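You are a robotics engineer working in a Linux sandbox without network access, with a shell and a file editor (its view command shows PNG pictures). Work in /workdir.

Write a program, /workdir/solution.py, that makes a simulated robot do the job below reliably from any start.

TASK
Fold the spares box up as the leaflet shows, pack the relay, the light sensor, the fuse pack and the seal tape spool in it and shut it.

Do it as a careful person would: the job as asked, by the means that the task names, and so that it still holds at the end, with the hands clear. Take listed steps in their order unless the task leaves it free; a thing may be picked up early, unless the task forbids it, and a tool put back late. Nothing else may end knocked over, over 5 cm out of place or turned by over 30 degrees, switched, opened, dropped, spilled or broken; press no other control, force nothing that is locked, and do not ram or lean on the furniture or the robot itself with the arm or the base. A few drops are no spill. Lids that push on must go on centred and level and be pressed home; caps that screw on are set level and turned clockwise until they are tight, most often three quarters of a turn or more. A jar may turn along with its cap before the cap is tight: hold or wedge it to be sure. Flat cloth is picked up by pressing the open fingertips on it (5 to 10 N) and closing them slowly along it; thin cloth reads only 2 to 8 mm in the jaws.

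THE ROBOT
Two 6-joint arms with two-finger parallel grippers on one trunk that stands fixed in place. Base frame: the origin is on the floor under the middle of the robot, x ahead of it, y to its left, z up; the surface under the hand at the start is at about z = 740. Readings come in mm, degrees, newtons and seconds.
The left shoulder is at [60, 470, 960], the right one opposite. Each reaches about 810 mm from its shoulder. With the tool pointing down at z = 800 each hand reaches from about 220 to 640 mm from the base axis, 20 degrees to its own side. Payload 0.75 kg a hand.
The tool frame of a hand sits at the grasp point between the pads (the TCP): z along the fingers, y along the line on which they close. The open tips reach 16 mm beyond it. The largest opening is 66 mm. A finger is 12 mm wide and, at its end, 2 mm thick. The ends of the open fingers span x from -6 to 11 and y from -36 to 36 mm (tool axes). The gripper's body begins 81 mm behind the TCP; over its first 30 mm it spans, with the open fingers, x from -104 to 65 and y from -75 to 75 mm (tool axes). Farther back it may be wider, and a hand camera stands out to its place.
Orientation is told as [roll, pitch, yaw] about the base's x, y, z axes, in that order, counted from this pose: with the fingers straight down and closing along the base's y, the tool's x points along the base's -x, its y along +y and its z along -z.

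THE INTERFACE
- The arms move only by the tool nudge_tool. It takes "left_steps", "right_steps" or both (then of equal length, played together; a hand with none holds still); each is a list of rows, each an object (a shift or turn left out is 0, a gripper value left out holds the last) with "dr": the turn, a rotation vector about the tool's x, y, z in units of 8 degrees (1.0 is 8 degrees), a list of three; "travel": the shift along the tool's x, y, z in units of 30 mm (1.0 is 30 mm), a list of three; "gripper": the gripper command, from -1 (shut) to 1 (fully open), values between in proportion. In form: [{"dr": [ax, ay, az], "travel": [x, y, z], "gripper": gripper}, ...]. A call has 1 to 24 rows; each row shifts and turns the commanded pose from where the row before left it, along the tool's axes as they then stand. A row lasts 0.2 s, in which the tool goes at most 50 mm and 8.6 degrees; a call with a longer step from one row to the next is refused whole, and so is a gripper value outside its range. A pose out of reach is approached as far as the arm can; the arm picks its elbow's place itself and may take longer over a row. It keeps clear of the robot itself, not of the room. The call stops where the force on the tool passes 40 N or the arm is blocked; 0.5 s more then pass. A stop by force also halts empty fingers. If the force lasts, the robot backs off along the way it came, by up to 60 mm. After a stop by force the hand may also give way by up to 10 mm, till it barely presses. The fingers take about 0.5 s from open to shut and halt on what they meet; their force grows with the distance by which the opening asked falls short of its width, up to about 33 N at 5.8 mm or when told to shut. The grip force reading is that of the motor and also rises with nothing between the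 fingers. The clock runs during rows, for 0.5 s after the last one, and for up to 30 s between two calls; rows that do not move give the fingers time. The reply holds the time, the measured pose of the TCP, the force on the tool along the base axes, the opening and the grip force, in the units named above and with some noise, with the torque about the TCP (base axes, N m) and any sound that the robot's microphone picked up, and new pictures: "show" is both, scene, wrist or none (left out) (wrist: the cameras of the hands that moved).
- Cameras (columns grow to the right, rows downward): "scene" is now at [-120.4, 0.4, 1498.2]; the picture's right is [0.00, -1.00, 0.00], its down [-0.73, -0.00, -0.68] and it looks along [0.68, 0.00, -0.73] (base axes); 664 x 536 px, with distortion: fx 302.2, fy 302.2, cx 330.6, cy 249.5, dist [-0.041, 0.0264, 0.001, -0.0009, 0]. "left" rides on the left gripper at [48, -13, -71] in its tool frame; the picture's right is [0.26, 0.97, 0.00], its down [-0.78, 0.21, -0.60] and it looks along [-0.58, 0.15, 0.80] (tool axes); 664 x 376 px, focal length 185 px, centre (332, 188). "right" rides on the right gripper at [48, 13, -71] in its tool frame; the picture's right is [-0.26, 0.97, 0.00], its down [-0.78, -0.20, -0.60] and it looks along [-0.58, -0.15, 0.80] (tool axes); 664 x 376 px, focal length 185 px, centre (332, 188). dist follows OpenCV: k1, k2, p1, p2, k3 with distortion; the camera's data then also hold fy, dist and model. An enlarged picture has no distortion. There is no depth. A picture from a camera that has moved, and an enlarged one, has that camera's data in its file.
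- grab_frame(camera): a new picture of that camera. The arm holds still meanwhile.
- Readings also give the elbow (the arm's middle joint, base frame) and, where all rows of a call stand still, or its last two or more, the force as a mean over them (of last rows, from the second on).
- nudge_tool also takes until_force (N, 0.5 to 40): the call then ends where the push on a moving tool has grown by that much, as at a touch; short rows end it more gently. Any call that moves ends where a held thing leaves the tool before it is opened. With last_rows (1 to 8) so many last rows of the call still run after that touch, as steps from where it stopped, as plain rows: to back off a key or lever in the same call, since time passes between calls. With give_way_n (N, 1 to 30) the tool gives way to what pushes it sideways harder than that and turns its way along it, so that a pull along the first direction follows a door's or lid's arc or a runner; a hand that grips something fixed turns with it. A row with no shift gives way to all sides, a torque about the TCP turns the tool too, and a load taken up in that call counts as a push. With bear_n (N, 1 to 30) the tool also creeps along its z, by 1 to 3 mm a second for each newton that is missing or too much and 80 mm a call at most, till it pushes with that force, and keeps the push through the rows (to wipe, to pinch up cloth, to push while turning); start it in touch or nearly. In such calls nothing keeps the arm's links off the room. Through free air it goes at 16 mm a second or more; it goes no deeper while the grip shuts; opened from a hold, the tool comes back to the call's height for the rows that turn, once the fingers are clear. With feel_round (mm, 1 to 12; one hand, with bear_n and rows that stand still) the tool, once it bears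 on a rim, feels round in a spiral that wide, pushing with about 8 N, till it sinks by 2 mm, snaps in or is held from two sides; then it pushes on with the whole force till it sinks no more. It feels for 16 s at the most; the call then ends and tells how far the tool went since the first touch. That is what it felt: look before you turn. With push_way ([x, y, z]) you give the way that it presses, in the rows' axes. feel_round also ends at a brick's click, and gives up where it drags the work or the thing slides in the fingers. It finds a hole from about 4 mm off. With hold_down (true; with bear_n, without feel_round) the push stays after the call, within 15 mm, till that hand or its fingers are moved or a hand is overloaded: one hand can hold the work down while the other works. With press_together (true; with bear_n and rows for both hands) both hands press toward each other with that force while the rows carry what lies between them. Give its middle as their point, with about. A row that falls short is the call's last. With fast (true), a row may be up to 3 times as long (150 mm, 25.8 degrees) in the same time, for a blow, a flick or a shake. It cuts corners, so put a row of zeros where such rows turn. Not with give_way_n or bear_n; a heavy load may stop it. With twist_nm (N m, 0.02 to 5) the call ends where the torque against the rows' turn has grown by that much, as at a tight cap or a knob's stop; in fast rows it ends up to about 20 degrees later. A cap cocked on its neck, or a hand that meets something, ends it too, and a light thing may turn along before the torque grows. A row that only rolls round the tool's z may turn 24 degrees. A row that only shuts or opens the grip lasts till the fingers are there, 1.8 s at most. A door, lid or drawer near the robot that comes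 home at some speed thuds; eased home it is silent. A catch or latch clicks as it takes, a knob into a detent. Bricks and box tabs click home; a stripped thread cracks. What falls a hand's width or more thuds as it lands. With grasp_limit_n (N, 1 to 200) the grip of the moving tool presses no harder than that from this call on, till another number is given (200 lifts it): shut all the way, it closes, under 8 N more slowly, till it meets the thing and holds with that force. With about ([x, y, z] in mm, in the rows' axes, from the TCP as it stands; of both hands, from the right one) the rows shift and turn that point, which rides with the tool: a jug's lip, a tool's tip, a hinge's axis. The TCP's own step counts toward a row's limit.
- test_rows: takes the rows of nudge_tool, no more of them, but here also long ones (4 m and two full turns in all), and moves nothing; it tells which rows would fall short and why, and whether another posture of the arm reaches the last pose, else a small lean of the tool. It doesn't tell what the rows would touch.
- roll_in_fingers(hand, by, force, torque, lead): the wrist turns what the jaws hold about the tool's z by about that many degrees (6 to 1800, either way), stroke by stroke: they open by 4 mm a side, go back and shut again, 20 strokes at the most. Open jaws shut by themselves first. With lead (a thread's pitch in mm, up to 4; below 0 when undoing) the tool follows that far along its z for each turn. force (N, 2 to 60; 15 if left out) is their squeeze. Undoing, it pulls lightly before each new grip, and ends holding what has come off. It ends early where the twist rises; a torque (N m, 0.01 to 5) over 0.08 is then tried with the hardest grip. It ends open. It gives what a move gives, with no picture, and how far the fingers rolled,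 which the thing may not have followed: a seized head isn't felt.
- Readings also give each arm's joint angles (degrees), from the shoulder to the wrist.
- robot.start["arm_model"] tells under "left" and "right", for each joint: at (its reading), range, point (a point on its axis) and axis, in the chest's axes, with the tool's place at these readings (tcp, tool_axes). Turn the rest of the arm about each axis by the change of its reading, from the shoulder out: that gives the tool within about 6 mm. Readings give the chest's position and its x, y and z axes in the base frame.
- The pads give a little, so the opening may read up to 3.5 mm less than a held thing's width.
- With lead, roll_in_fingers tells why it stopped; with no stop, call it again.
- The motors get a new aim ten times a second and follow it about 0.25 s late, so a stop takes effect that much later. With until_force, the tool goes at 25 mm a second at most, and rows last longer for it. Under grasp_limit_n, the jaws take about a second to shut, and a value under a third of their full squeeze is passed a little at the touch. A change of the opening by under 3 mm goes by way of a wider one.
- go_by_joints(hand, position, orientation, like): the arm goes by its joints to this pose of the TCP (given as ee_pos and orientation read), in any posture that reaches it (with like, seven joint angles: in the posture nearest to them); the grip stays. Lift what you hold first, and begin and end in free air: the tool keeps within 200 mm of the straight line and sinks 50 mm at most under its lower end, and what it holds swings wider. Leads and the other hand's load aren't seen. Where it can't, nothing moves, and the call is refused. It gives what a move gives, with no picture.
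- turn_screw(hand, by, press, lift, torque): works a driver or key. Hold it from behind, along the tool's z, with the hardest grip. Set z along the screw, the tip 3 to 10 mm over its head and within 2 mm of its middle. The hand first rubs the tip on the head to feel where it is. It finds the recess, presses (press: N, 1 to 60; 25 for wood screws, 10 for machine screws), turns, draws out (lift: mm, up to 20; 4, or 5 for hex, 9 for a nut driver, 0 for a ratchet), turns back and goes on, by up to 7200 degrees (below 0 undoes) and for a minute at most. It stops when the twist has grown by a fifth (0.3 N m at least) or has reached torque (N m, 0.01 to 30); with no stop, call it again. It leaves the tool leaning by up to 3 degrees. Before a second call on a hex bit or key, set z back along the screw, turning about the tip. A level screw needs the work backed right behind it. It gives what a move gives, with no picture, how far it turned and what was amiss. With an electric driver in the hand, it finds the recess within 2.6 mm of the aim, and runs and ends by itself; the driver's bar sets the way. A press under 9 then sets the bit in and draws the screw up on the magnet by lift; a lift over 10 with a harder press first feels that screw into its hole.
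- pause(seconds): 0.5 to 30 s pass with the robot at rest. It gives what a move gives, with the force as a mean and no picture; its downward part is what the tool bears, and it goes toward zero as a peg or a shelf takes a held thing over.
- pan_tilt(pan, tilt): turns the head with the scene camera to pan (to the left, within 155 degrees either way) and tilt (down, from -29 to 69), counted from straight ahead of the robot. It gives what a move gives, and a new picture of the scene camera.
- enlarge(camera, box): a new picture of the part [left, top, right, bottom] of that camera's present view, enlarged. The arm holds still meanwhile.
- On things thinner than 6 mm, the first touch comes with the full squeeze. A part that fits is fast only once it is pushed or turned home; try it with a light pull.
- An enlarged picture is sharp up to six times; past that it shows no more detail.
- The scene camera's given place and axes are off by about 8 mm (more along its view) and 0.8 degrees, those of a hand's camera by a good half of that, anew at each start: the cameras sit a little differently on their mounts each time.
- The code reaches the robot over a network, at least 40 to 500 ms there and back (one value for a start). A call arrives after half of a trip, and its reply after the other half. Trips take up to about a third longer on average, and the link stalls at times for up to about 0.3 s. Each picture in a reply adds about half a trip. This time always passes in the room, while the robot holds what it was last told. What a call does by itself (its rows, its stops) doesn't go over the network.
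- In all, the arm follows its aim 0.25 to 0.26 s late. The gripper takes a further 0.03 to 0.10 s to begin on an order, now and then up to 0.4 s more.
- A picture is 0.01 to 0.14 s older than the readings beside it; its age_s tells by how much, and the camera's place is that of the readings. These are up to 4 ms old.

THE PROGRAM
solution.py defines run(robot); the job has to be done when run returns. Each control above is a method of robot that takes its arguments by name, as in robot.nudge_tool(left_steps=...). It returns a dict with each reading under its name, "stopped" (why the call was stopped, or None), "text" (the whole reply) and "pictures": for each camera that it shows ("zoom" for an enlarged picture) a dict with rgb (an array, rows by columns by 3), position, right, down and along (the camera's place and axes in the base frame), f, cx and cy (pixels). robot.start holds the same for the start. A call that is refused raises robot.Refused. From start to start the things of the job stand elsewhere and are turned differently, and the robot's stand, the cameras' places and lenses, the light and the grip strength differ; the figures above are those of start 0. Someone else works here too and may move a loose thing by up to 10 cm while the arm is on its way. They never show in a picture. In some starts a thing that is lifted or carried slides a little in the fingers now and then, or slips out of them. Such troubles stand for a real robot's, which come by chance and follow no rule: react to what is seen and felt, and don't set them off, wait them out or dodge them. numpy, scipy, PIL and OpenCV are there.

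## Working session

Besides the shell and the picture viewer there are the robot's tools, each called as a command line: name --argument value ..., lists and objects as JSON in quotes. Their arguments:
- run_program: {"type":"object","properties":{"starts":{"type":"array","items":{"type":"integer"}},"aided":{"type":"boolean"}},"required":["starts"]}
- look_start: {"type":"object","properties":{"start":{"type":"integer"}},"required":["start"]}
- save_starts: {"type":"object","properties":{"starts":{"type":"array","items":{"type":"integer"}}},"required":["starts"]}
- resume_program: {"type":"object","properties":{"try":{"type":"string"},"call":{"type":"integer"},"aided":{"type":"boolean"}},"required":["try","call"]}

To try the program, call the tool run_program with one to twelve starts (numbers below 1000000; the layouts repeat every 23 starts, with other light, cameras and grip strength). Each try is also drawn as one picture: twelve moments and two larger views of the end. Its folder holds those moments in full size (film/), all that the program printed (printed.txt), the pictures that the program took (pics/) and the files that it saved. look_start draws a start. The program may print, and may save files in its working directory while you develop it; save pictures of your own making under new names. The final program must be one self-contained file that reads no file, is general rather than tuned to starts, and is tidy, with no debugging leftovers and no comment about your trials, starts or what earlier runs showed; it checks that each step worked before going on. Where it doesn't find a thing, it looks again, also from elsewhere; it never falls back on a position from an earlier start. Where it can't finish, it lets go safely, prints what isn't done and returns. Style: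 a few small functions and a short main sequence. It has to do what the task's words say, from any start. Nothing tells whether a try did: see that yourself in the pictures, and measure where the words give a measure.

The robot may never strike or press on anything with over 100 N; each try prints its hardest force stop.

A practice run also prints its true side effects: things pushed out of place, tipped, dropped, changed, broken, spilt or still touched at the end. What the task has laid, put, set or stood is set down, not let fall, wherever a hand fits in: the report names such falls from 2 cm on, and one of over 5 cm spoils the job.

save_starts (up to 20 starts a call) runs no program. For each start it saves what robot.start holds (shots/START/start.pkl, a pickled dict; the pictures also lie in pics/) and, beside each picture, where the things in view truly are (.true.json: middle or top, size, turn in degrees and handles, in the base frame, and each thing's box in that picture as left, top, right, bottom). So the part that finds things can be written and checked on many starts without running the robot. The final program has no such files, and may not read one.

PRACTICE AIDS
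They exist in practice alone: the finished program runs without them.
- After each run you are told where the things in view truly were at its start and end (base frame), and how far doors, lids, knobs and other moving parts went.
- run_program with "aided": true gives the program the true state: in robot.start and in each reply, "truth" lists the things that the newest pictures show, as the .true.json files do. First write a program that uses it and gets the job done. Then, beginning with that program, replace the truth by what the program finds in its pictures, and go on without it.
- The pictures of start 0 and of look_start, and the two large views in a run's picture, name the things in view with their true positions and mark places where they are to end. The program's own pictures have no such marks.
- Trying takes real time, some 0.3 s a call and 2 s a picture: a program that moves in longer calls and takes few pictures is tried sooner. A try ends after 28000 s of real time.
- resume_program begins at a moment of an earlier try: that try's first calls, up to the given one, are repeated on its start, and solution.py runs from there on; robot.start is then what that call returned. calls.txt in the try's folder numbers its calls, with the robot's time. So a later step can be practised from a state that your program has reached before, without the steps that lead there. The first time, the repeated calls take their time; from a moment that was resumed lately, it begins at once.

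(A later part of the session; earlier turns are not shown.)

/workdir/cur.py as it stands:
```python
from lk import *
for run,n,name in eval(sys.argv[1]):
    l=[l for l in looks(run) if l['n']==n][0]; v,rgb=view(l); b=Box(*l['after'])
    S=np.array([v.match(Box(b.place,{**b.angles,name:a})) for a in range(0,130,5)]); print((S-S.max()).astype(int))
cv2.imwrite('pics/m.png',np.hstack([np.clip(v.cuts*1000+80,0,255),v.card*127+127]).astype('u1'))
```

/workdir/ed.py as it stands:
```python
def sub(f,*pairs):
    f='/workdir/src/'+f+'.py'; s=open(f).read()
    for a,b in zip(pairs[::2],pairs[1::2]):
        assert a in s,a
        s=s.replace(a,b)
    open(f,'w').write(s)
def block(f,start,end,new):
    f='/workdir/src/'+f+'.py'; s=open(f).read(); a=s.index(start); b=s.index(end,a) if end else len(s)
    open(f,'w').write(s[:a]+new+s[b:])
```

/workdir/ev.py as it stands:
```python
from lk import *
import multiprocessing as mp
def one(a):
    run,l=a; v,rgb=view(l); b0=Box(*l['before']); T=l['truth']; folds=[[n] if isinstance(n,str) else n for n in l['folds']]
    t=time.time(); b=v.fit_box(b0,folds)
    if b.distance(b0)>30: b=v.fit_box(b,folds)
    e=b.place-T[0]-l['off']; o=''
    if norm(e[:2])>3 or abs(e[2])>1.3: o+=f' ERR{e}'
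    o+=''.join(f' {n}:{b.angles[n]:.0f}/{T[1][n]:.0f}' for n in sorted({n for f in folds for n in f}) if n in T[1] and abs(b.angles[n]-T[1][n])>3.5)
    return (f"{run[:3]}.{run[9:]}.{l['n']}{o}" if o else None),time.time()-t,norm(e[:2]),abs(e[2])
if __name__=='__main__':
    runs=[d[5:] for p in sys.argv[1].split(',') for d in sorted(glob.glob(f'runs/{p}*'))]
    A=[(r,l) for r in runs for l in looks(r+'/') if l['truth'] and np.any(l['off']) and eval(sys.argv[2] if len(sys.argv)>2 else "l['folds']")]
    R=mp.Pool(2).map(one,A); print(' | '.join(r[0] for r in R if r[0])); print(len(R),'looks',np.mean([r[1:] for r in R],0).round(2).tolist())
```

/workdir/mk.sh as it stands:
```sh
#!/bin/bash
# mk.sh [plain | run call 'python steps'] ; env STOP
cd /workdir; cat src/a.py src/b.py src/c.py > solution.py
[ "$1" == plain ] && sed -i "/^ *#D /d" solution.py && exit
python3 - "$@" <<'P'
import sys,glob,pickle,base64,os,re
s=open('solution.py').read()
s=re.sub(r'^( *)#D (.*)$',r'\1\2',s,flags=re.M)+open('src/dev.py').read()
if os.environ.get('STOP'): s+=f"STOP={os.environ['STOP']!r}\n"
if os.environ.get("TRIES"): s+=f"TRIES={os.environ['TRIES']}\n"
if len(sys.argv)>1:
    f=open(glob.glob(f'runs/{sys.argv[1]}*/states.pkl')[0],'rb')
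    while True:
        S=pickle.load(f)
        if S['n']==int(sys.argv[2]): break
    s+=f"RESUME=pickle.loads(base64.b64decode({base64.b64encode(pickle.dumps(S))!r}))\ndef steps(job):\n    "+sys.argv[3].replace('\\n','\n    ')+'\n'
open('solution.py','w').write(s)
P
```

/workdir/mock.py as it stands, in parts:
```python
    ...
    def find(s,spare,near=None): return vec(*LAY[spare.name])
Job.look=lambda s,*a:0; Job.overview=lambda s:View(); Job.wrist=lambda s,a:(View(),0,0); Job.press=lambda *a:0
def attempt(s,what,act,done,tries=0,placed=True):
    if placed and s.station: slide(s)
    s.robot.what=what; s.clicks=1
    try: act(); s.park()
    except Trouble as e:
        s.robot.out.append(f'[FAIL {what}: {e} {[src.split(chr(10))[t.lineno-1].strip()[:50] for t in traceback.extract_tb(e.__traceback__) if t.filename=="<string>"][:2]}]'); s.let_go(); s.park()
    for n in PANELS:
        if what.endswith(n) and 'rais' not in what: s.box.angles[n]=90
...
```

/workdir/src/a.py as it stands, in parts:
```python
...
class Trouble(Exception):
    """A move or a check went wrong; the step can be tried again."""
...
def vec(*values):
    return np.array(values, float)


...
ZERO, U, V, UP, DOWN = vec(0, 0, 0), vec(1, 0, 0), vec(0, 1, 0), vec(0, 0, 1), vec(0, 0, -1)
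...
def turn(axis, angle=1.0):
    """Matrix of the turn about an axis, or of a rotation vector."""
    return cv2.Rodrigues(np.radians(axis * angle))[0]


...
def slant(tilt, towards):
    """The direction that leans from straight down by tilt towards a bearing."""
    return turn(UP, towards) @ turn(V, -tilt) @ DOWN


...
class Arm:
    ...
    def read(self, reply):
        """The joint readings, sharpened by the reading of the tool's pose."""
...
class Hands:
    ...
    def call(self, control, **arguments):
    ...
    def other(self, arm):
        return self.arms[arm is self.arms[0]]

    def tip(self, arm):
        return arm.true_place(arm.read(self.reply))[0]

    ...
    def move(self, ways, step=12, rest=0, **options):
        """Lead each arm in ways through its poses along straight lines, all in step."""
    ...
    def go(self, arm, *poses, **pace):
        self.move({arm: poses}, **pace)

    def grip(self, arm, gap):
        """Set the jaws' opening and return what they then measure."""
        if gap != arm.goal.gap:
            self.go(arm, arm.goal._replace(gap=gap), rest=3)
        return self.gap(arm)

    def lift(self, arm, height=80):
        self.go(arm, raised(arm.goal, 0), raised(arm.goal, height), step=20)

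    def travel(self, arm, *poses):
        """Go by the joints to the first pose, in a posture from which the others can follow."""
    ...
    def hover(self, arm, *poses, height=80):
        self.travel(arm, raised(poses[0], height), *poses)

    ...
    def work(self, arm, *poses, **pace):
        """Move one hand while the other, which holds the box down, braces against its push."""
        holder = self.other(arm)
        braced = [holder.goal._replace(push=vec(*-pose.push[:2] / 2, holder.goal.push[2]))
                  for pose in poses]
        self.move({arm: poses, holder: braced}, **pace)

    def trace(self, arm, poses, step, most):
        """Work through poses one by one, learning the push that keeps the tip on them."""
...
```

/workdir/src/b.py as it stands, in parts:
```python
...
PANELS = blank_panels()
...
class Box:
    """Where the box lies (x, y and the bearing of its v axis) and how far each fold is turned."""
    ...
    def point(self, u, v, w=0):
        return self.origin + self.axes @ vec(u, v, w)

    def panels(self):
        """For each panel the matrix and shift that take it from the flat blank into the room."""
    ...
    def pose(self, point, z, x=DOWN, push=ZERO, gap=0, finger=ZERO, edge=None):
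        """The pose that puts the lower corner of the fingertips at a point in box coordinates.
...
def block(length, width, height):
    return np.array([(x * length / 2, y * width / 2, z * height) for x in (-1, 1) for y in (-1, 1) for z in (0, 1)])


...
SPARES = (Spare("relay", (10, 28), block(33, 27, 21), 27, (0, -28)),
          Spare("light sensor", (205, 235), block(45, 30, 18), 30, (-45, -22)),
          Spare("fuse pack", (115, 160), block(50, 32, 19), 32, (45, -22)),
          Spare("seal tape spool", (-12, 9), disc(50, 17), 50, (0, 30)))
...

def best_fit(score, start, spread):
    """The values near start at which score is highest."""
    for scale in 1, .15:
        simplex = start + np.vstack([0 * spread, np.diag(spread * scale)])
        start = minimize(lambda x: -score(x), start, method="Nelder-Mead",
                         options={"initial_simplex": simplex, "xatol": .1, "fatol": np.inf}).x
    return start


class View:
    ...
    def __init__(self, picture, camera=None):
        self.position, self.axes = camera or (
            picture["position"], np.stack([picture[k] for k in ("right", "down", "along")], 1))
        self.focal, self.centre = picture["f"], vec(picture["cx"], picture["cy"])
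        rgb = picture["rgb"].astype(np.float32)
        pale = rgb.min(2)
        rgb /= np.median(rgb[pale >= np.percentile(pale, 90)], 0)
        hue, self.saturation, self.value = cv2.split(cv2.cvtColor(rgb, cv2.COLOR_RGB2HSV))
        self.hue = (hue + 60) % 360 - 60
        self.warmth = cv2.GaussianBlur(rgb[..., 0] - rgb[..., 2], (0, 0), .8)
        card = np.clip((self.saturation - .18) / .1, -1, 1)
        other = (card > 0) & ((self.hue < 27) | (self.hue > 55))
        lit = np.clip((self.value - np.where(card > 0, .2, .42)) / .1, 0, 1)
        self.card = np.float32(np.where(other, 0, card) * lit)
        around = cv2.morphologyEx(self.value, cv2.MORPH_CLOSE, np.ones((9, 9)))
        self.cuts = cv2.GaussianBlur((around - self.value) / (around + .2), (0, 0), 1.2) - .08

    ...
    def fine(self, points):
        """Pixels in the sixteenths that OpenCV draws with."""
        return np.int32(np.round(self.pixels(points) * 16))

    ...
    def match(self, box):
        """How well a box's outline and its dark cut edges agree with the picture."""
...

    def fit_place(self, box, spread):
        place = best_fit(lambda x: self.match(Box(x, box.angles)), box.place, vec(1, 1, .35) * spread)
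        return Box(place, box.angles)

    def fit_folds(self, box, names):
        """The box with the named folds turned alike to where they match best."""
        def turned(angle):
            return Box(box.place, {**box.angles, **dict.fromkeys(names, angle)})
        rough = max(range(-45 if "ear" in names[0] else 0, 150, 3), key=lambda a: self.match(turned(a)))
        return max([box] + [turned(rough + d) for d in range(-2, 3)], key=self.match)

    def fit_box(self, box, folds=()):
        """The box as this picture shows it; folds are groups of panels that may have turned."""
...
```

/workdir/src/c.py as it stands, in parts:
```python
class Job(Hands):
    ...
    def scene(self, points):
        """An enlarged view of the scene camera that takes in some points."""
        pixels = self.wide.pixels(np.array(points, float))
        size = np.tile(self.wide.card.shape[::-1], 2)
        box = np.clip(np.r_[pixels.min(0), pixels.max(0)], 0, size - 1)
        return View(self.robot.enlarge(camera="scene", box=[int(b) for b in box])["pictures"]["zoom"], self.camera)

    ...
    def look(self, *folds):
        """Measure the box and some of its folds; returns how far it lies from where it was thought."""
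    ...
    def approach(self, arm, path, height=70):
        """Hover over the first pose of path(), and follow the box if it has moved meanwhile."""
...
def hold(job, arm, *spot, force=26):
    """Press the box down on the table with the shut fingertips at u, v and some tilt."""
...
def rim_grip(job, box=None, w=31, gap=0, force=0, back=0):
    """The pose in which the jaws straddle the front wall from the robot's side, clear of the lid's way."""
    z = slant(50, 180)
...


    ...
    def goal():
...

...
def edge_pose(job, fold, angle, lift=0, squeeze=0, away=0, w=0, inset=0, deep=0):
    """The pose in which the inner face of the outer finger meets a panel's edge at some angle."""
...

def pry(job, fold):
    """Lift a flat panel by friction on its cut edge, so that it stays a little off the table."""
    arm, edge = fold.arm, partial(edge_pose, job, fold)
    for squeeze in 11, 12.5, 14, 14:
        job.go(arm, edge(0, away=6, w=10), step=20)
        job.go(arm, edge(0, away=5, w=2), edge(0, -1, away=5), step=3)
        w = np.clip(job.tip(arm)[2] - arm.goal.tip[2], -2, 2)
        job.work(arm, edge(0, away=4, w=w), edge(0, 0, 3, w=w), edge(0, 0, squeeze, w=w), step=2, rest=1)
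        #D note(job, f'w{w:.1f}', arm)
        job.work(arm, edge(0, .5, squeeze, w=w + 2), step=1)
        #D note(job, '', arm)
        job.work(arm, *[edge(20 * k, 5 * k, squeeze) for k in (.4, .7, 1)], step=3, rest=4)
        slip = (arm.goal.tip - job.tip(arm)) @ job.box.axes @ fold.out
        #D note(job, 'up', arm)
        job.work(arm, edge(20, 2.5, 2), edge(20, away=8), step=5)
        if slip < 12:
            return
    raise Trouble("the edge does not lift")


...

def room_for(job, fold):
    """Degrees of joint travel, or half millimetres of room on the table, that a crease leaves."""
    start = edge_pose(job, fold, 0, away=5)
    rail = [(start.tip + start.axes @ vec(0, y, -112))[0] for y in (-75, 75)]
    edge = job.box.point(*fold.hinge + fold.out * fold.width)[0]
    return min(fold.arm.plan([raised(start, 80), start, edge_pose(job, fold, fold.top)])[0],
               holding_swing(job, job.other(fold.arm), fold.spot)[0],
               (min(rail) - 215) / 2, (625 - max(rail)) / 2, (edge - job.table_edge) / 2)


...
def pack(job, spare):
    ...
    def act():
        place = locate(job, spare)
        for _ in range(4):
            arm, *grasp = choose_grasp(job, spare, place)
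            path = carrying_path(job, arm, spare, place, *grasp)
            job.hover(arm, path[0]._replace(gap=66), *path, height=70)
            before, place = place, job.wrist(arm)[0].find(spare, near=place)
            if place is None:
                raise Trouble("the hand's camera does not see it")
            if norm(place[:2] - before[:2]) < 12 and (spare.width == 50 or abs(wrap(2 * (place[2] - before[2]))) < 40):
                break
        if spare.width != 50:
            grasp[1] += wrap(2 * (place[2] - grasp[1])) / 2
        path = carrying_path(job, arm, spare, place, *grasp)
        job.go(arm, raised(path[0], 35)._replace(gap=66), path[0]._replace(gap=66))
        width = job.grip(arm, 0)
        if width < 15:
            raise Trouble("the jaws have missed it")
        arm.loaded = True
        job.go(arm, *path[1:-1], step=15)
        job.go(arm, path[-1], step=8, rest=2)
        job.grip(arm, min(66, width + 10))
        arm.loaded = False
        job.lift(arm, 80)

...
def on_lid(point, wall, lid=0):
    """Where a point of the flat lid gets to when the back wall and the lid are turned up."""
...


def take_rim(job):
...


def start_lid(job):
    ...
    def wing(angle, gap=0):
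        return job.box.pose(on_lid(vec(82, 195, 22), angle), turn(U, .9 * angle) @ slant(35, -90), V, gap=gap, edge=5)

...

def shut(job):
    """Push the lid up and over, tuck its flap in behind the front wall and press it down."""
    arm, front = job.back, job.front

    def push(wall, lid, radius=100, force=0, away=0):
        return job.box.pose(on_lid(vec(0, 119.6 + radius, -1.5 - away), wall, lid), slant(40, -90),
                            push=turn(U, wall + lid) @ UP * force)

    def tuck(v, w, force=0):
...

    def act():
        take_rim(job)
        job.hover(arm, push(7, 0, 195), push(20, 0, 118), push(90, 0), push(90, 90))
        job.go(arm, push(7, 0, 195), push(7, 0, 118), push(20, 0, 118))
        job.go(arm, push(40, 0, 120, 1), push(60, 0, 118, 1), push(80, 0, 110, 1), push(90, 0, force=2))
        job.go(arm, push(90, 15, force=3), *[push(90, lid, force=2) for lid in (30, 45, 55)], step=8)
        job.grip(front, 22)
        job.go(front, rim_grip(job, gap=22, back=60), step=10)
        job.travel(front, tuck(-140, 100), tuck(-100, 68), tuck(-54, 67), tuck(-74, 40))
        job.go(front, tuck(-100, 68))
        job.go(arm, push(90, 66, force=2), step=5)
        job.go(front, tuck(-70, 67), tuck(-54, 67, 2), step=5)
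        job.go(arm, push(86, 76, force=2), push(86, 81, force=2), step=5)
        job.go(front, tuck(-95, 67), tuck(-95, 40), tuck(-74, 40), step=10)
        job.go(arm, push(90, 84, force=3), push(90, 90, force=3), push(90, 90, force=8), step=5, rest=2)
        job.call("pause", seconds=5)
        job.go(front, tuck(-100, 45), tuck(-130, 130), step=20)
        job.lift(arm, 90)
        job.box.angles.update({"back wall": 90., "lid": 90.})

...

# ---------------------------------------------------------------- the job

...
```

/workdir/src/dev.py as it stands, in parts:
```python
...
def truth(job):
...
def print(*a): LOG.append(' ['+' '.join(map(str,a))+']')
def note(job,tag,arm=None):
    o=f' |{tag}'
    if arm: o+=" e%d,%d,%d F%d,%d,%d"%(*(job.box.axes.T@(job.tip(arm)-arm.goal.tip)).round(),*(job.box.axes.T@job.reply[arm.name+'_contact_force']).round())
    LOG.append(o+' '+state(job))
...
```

```bash
cd /workdir; cp src/b.py dev/b_064.py; python3 - <<'E'
from ed import *
block('c','def pry(job, fold):','def room_for(','''def feel_table(job, fold):
    """Touch the table beside a panel's edge; returns the crease at the height that was felt."""
    arm, edge = fold.arm, partial(edge_pose, job, fold)
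    job.go(arm, edge(0, away=6, w=10), step=20)
    job.go(arm, edge(0, away=5, w=2), edge(0, -2, away=5), step=3)
    return fold._replace(hinge=fold.hinge + UP * np.clip(job.tip(arm)[2] - arm.goal.tip[2], -2, 4))


def pry(job, fold):
    """Dig a fingertip in under a flat panel's cut edge and lift it, so that it stays off the table."""
    arm, edge = fold.arm, partial(edge_pose, job, fold)
    for squeeze, dig in (11, 7), (13, 10), (16, 12):
        job.work(arm, edge(0, -dig, away=4), edge(0, -dig, 3), edge(0, -dig, squeeze), step=2, rest=1)
        #D note(job, f'w{fold.hinge[2]:.1f}', arm)
        job.work(arm, edge(3, 1, squeeze), step=2)
        job.work(arm, *[edge(20 * k, 5 * k, squeeze) for k in (.4, .7, 1)], step=3, rest=4)
        slip = (arm.goal.tip - job.tip(arm)) @ job.box.axes @ fold.out
        #D note(job, 'up', arm)
        job.work(arm, edge(20, 2.5, 2), edge(20, away=8), edge(0, away=5, w=1.5), step=5)
        if slip < 15:
            return
    raise Trouble("the edge does not lift")


def crease(job, fold):
    """Get under a panel and overbend it, so that it springs back to about upright."""
    arm = fold.arm
    hold(job, job.other(arm), *fold.spot)
    job.hover(arm, edge_pose(job, fold, 0, away=5), edge_pose(job, fold, fold.top))
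    fold = feel_table(job, fold)
    if job.box.angles[fold.panel] < 15:
        pry(job, fold)
    edge = partial(edge_pose, job, fold)
    job.work(arm, edge(0, -2, away=4), edge(0, -2, 5, away=-1), edge(12, 3, 7, deep=3), edge(24, 5, 7, deep=4),
             edge(36, 5, 4, deep=6), step=4)
    angles = [a for a in (75, 95, 115, 130, 142, 152) if a < fold.top] + [fold.top] * 2
    job.trace(arm, [edge(55, 4, 2, deep=10)] + [edge(a, 4 + max(0, a - 120) / 9, inset=10) for a in angles], 6, 15)
    job.call("pause", seconds=fold.wait)
    job.work(arm, *[edge(fold.top - d, lift, inset=10) for d, lift in ((15, 4), (40, 2), (60, 0))], edge(fold.top / 2 - 5, away=8))
    job.lift(arm, 70)
    job.lift(job.other(arm))


''')
sub('c','min(66, width + 10)','min(66, width + 8)')
sub('b','(-45, -22)','(-44, -22)','(45, -22)','(44, -22)')
sub('b','''    def fit_place(self''','''    def shading(self, box):
        """How well the card's brightness is explained by giving each panel one shade."""
        faces = [PANELS[name][1] @ matrix.T + shift for name, (matrix, shift) in box.panels().items()]
        labels = np.zeros(self.card.shape, np.uint8)
        for i in np.argsort([face.mean(0) @ vec(-.1, 0, 1) for face in faces]):
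            cv2.fillConvexPoly(labels, self.fine(faces[i]), int(i + 1), shift=4)
        labels = labels[self.card > .5]
        return (np.bincount(labels, self.shades) ** 2 / np.maximum(np.bincount(labels), 1)).sum()

    def likeness(self, box):
        return self.match(box) + SHW * self.shading(box)

    def fit_place(self''','''        around = cv2''','''        self.shades = np.log(self.value[self.card > .5])
        around = cv2''',
'key=lambda a: self.match(turned(a)))','key=lambda a: self.likeness(turned(a)))','for d in range(-2, 3)], key=self.match)','for d in range(-2, 3)], key=self.likeness)',
'def best_fit(','SHW = 10\ndef best_fit(')
E
sed -i 's/v.match(Box/v.likeness(Box/' cur.py; python3 cur.py "[('064_start0',373,'near wing'),('064_start3',516,'near wing'),('064_start13',90,'near side')]"; python3 ev.py 063,064
```

```text
[-13263 -13003 -12712 -12384 -12023 -11635 -11220 -10758 -10273  -9774  -9256  -8678  -7890  -5912  -4636  -3527  -2516  -1617   -804    -26      0   -177   -391   -682   -982  -1204]
[-15057 -14829 -14528 -14198 -13820 -13411 -12981 -12521 -12027 -11517 -11003 -10419  -9269  -7101  -5527  -4224  -3051  -2018  -1161   -301    -34      0   -243   -561   -887  -1194]
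[-22941 -22501 -21960 -21279 -20515 -19648 -18762 -17768 -16754 -15908 -15124 -14407 -13189 -10110  -6977  -4644  -2966  -1665   -842      0  -1082  -2100  -3048  -3796  -4450  -5005]
063.19.306 wall top:88/92 | 063.19.498 ERR[-1.1  1.7  1.6] back wall:9/18 | 063.19.525 ERR[-5.2  0.8  0.1] lid:87/91 | 064.0.222 far back ear:89/97 | 064.0.485 ERR[-2.   1.3  2. ] back wall:9/17 | 064.0.512 ERR[-3.6 -1.5 -0.1] lid:45/39 | 064.13.297 front wall:19/15 | 064.13.547 ERR[-1.7  0.8  2.7] back wall:9/18 | 064.13.583 ERR[-3.1 -0.5  0.4] lid:87/91 | 064.17.212 far front ear:110/97 | 064.17.306 ERR[-4.5  1.2  0.2] front wall:116/89 wall top:88/93 | 064.3.90 near back ear:-39/-35 | 064.3.201 far front ear:91/96 | 064.3.265 front wall:20/16 | 064.3.295 wall top:88/92 | 064.3.436 ERR[-1.2 -0.6 -1.3] | 064.3.516 near wing:103/99
64 looks [2.75, 1.01, 0.44]
```

```bash
cd /workdir; sed -i 's/^SHW = 10/SHW = 1/' src/b.py;  python3 ev.py 063,064; sed -i 's/^SHW = 1/SHW = .4/' src/b.py;  python3 ev.py 063,064
```

```text
064.0.512 ERR[  2.8 -23.1 -17.5] lid:52/39 | 064.13.583 ERR[-3.2 -0.9  0.3] lid:86/91 | 064.17.306 ERR[-4.2  0.   0. ] wall top:89/93
64 looks [2.65, 1.16, 0.62]
064.0.512 ERR[  2.6 -23.8 -18.7] lid:53/39 | 064.13.583 ERR[-3.3 -0.9  0.3] lid:85/91 | 064.17.306 ERR[-3.9  0.   0. ] wall top:89/93 | 064.3.436 ERR[-1.3 -0.6 -1.3]
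64 looks [2.53, 1.16, 0.64]
```

```bash
cd /workdir; python3 - <<'E'
from ed import *
sub('b','SHW = .4\n','','SHW * ','')
sub('dev','''def note(job,tag,arm=None):
    o=f' |{tag}'
''','''def note(job,tag,arm=None,box=False):
    o=f' |{tag}'; T=truth(job)
    if box and T: e=T[0]+getattr(job,'off',0)-job.box.place; o+=" B%d,%d,%d"%(*(job.box.axes.T@vec(*e[:2],0))[:2].round(),round(e[2]))
''')
s=open('src/c.py').read(); a=s.index('        job.go(arm, push(90, 15, force=3)'); b=s.index('        job.call("pause", seconds=5)\n        job.go(front, tuck(-100, 45)')
L=s[a:b].split('\n')[:-1]; o=''
for i,l in enumerate(L):
    o+=l+'\n'
    if 'job.go(' in l: o+=f"        #D note(job, '{i}', {'arm' if 'go(arm' in l else 'front'}, True)\n"
open('src/c.py','w').write(s[:a]+o+s[b:])
sub('c','''turn(U, .9 * angle) @ slant(35, -90), V''','''turn(U, .9 * angle) @ turn(V, -10) @ slant(35, -90), V''','vec(82, 195, 22)','vec(78, 195, 22)')
E
python3 mock.py "[0,3]"; TRIES=1 ./mk.sh 064_start0 485 'shut(job)'
```

```text
0 363 911 [8, 8] nF30/(0, 10):8@[466. -14.] fK42/(0, -10):8@[405. -14.]
3 371 929 [8, 8] fK42/(0, -10):8@[408. -30.] nF42/(0, 10):8@[430. -15.] ligh25,0 [packing the light sensor: left far [643. 225. 860.]] fuse10,0
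```

resume_program --try "064_start0" --call 485 --aided true

```text
start 0: the program ran to its end; ended at 1032 s after 27 calls; force stops 0; side effects: none; picture: runs/070_start0/film.png
truly, at the start (base frame, mm): spares box middle [466.0, -14.0, 741.0], turned 164.0 degrees; relay middle [506.0, 218.0, 750.0], turned 64.0 degrees; spares box inside top [465.0, -15.0, 743.0], turned 164.0 degrees; light sensor middle [516.0, 350.0, 749.0], turned -75.0 degrees; fuse pack middle [489.0, -383.0, 749.0], turned 138.0 degrees; seal tape spool middle [345.0, -340.0, 748.0], turned 47.0 degrees; spares box right front ear middle [386.0, 110.0, 741.0], turned to -0.0 degrees (shut 90.0, open 0.0); spares box inner wall middle [506.0, 131.0, 741.0], turned to 0.0 degrees (shut 90.0, open 0.0); spares box wall top middle [499.0, 105.0, 741.0], turned to -0.0 degrees (shut 90.0, open 0.0); spares box front wall middle [492.0, 79.0, 741.0], turned to -0.0 degrees (shut 90.0, open 0.0); spares box right side middle [359.0, 16.0, 741.0], turned to 0.0 degrees (shut 90.0, open 0.0); spares box right lid wing middle [318.0, -169.0, 741.0], turned to 0.0 degrees (shut 90.0, open 0.0); spares box right back ear middle [333.0, -75.0, 741.0], turned to 0.0 degrees (shut 90.0, open 0.0); spares box lid middle [415.0, -193.0, 741.0], turned to -0.0 degrees (shut 90.0, open 0.0); spares box left front ear middle [598.0, 50.0, 741.0], turned to -0.0 degrees (shut 90.0, open 0.0); spares box lid flap middle [392.0, -276.0, 741.0], turned to 0.0 degrees (shut 90.0, open 0.0)
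truly, at the end (base frame, mm): spares box middle [401.0, 6.0, 741.0], turned -174.0 degrees; relay middle [406.0, 33.0, 753.0], turned -67.0 degrees; spares box inside top [401.0, 5.0, 743.0], turned -174.0 degrees; light sensor middle [439.0, 29.0, 752.0], turned -82.0 degrees; fuse pack middle [354.0, 36.0, 752.0], turned -83.0 degrees; seal tape spool middle [402.0, -18.0, 751.0], turned 82.0 degrees; spares box lid flap middle [407.0, -52.0, 924.0], turned to 21.3 degrees (shut 90.0, open 0.0); spares box right lid wing middle [327.0, -69.0, 842.0], turned to 92.2 degrees (shut 90.0, open 0.0); spares box lid middle [410.0, -79.0, 844.0], turned to 52.4 degrees (shut 90.0, open 0.0); spares box wall top middle [394.0, 75.0, 790.0], turned to 84.1 degrees (shut 90.0, open 0.0); spares box left lid wing middle [486.0, -53.0, 842.0], turned to 102.7 degrees (shut 90.0, open 0.0); spares box right front ear middle [336.0, 68.0, 766.0], turned to 89.6 degrees (shut 90.0, open 0.0); spares box front wall middle [393.0, 78.0, 766.0], turned to 89.4 degrees (shut 90.0, open 0.0); spares box right back ear middle [349.0, -68.0, 766.0], turned to 88.8 degrees (shut 90.0, open 0.0); spares box inner wall middle [394.0, 71.0, 767.0], turned to 95.0 degrees (shut 90.0, open 0.0); spares box back wall middle [410.0, -80.0, 760.0], turned to 51.4 degrees (shut 90.0, open 0.0)
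truly, parts that move: spares box right front ear turns from 90 (shut) to 0 (open) degrees: -0 at the start, -72.9 to 169 on the way, 89.6 at the end; spares box inner wall turns from 90 (shut) to 0 (open) degrees: 0 at the start, 0 to 109.5 on the way, 95 at the end; spares box wall top turns from 90 (shut) to 0 (open) degrees: -0 at the start, -0 to 97.4 on the way, 84.1 at the end; spares box front wall turns from 90 (shut) to 0 (open) degrees: -0 at the start, -0.5 to 91.4 on the way, 89.4 at the end; spares box right side turns from 90 (shut) to 0 (open) degrees: 0 at the start, 0 to 160.1 on the way, 89.1 at the end; spares box right lid wing turns from 90 (shut) to 0 (open) degrees: 0 at the start, 0 to 164.7 on the way, 92.2 at the end; spares box right back ear turns from 90 (shut) to 0 (open) degrees: 0 at the start, -76.2 to 166.4 on the way, 88.8 at the end; spares box lid turns from 90 (shut) to 0 (open) degrees: -0 at the start, -3.6 to 91.4 on the way, 52.4 at the end
485 shutting lid: ERR[-3.5 -1.8 2. ] moved6 |0 B-4,0,-1 e-8,4,0 F1,4,2 fl:77 li:57 tilt1 |2 B11,-11,7 e2,-3,-1 F-1,2,-2 bw:91 li:51 nw:92 |4 B11,-11,7 e0,0,-1 F1,0,2 |5 B11,-11,7 e2,-2,-2 F3,2,2 li:63 |6 B10,-13,7 e-5,-7,-7 F0,-4,-4 fl:110 |7 B9,-20,9 e0,-8,14 F4,4,13 fl:127 |8 B8,-2,6 e-4,-4,-1 F3,-3,2 fl:77 li:75 |9 B3,-4,6 e-7,-1,11 F4,8,20 fl:62 iw:95 li:81 wt:84 ERR[-4. -0.4 0.1] moved18 bw:51 fl:21 li:52 nbe:89 [shutting the lid: not yet] [Not done shutting the lid]
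512 calls 1031 s
```

```bash
cd /workdir; ls runs | tail -2; python3 - <<'E'
from ed import *
block('c','def shut(job):','# ---------------------------------------------------------------- the job','''def lid_push(box, wall, lid, radius=100, force=0):
    """The pose of the finger behind the lid when the back wall and the lid are turned up."""
    return box.pose(on_lid(vec(0, 119.6 + radius, -1.5), wall, lid), slant(40, -90),
                    push=turn(U, wall + lid) @ UP * force)


def swing_lid(job):
    """Push the lid up and most of the way over while the other hand keeps the box in place."""
    arm, front = job.back, job.front
    take_rim(job)
    push = partial(lid_push, job.box)
    job.hover(arm, push(7, 0, 195), push(20, 0, 118), push(90, 0), push(90, 90))
    job.go(arm, push(7, 0, 195), push(7, 0, 118), push(20, 0, 118))
    job.go(arm, push(40, 0, 120, 1), push(60, 0, 118, 1), push(80, 0, 110, 1), push(90, 0, force=2))
    job.go(arm, push(90, 15, force=3), *[push(90, lid, force=2) for lid in (30, 45, 57)], step=8)
    #D note(job, 'over', arm, True)
    job.grip(front, 22)
    job.go(front, rim_grip(job, gap=22, back=60), step=10)
    job.box.angles.update({"back wall": 90., "lid": 55.})


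def tuck_flap(job):
    """With one finger against the front wall, push the flap in over it with the other as the lid sinks."""
    arm, front, push = job.back, job.front, partial(lid_push, job.box)

    def tuck(v, w):
        return job.box.pose((0, v, w), slant(62, 90), U, gap=42, finger=DOWN, edge=5)

    job.travel(front, tuck(-150, 90), tuck(-115, 45), tuck(-69, 45), tuck(-69, 25))
    job.look("lid")
    job.move({arm: [push(90, 70, force=2)], front: [tuck(-115, 45)]}, step=8)
    #D note(job, 'ready', arm, True)
    job.go(front, tuck(-85, 45), tuck(-69, 45), step=5)
    #D note(job, 'in', front, True)
    job.move({arm: [push(88, 81, force=4)], front: [tuck(-69, 25)]}, step=4, rest=2)
    #D note(job, 'down', arm, True); note(job, 'F', front)
    if job.tip(arm)[2] > push(90, 75).tip[2]:
        raise Trouble("the lid does not go down")
    job.move({arm: [push(88, 85, force=4)], front: [tuck(-100, 27)]}, step=5)
    #D note(job, 'out', arm, True)
    job.go(arm, push(90, 90, force=4), push(90, 90, force=8), step=5, rest=10)
    #D note(job, 'shut', arm, True)
    job.go(front, tuck(-140, 100), step=20)
    job.lift(arm, 90)


def look_at_lid(job):
    """Measure the lid, which may be shut or have sprung back; returns whether it is shut."""
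    job.call("pause", seconds=5)
    view = job.scene([job.box.point(u, v, w) for u in (-170, 150) for v in (-170, 260) for w in (0, 130)])
    guesses = [Box(job.box.place, {**job.box.angles, "back wall": wall, "lid": lid})
               for wall, lid in ((90, 90), (70, 70), (45, 40), (15, 0))]
    job.box = max((view.fit_box(view.fit_place(box, 12), [["lid"], ["back wall"]]) for box in guesses),
                  key=view.likeness)
    job.look("lid", "back wall", "flap")
    angles = job.box.angles
    return angles["back wall"] + angles["lid"] > 170 and angles["flap"] > 55


def press_shut(job):
    """Press the lid's front edge and the top of the front wall down flat."""
    def top(w, force=0):
        return job.box.pose((0, -65, w), DOWN, -V, DOWN * force, edge=5)

    job.approach(job.front, lambda: [top(62), top(52)], height=40)
    job.go(job.front, top(62), top(54, 2), top(52, 18), step=6, rest=10)
    #D note(job, 'home', job.front, True)
    job.lift(job.front)


def shut(job):
    def act():
        swing_lid(job)
        tuck_flap(job)

    attempt(job, "shutting the lid", act, partial(look_at_lid, job))
    attempt(job, "pressing the lid home", partial(press_shut, job), partial(look_at_lid, job), placed=False)


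''')
s=open('mock.py').read()
s=s.replace("Job.look=lambda s,*a:0;","Job.look=lambda s,*a:0; look_at_lid=lambda j:1;")
open('mock.py','w').write(s)
E
python3 mock.py "[0,3]"; TRIES=2 ./mk.sh 064_start0 485 'shut(job)'
```

```text
069_start17
070_start0
0 367 922 [8, 8] nF30/(0, 10):8@[466. -14.] fK42/(0, -10):8@[405. -14.]
3 375 940 [8, 8] fK42/(0, -10):8@[408. -30.] nF42/(0, 10):8@[430. -15.] ligh25,0 [packing the light sensor: left far [643. 225. 860.]] fuse10,0
```

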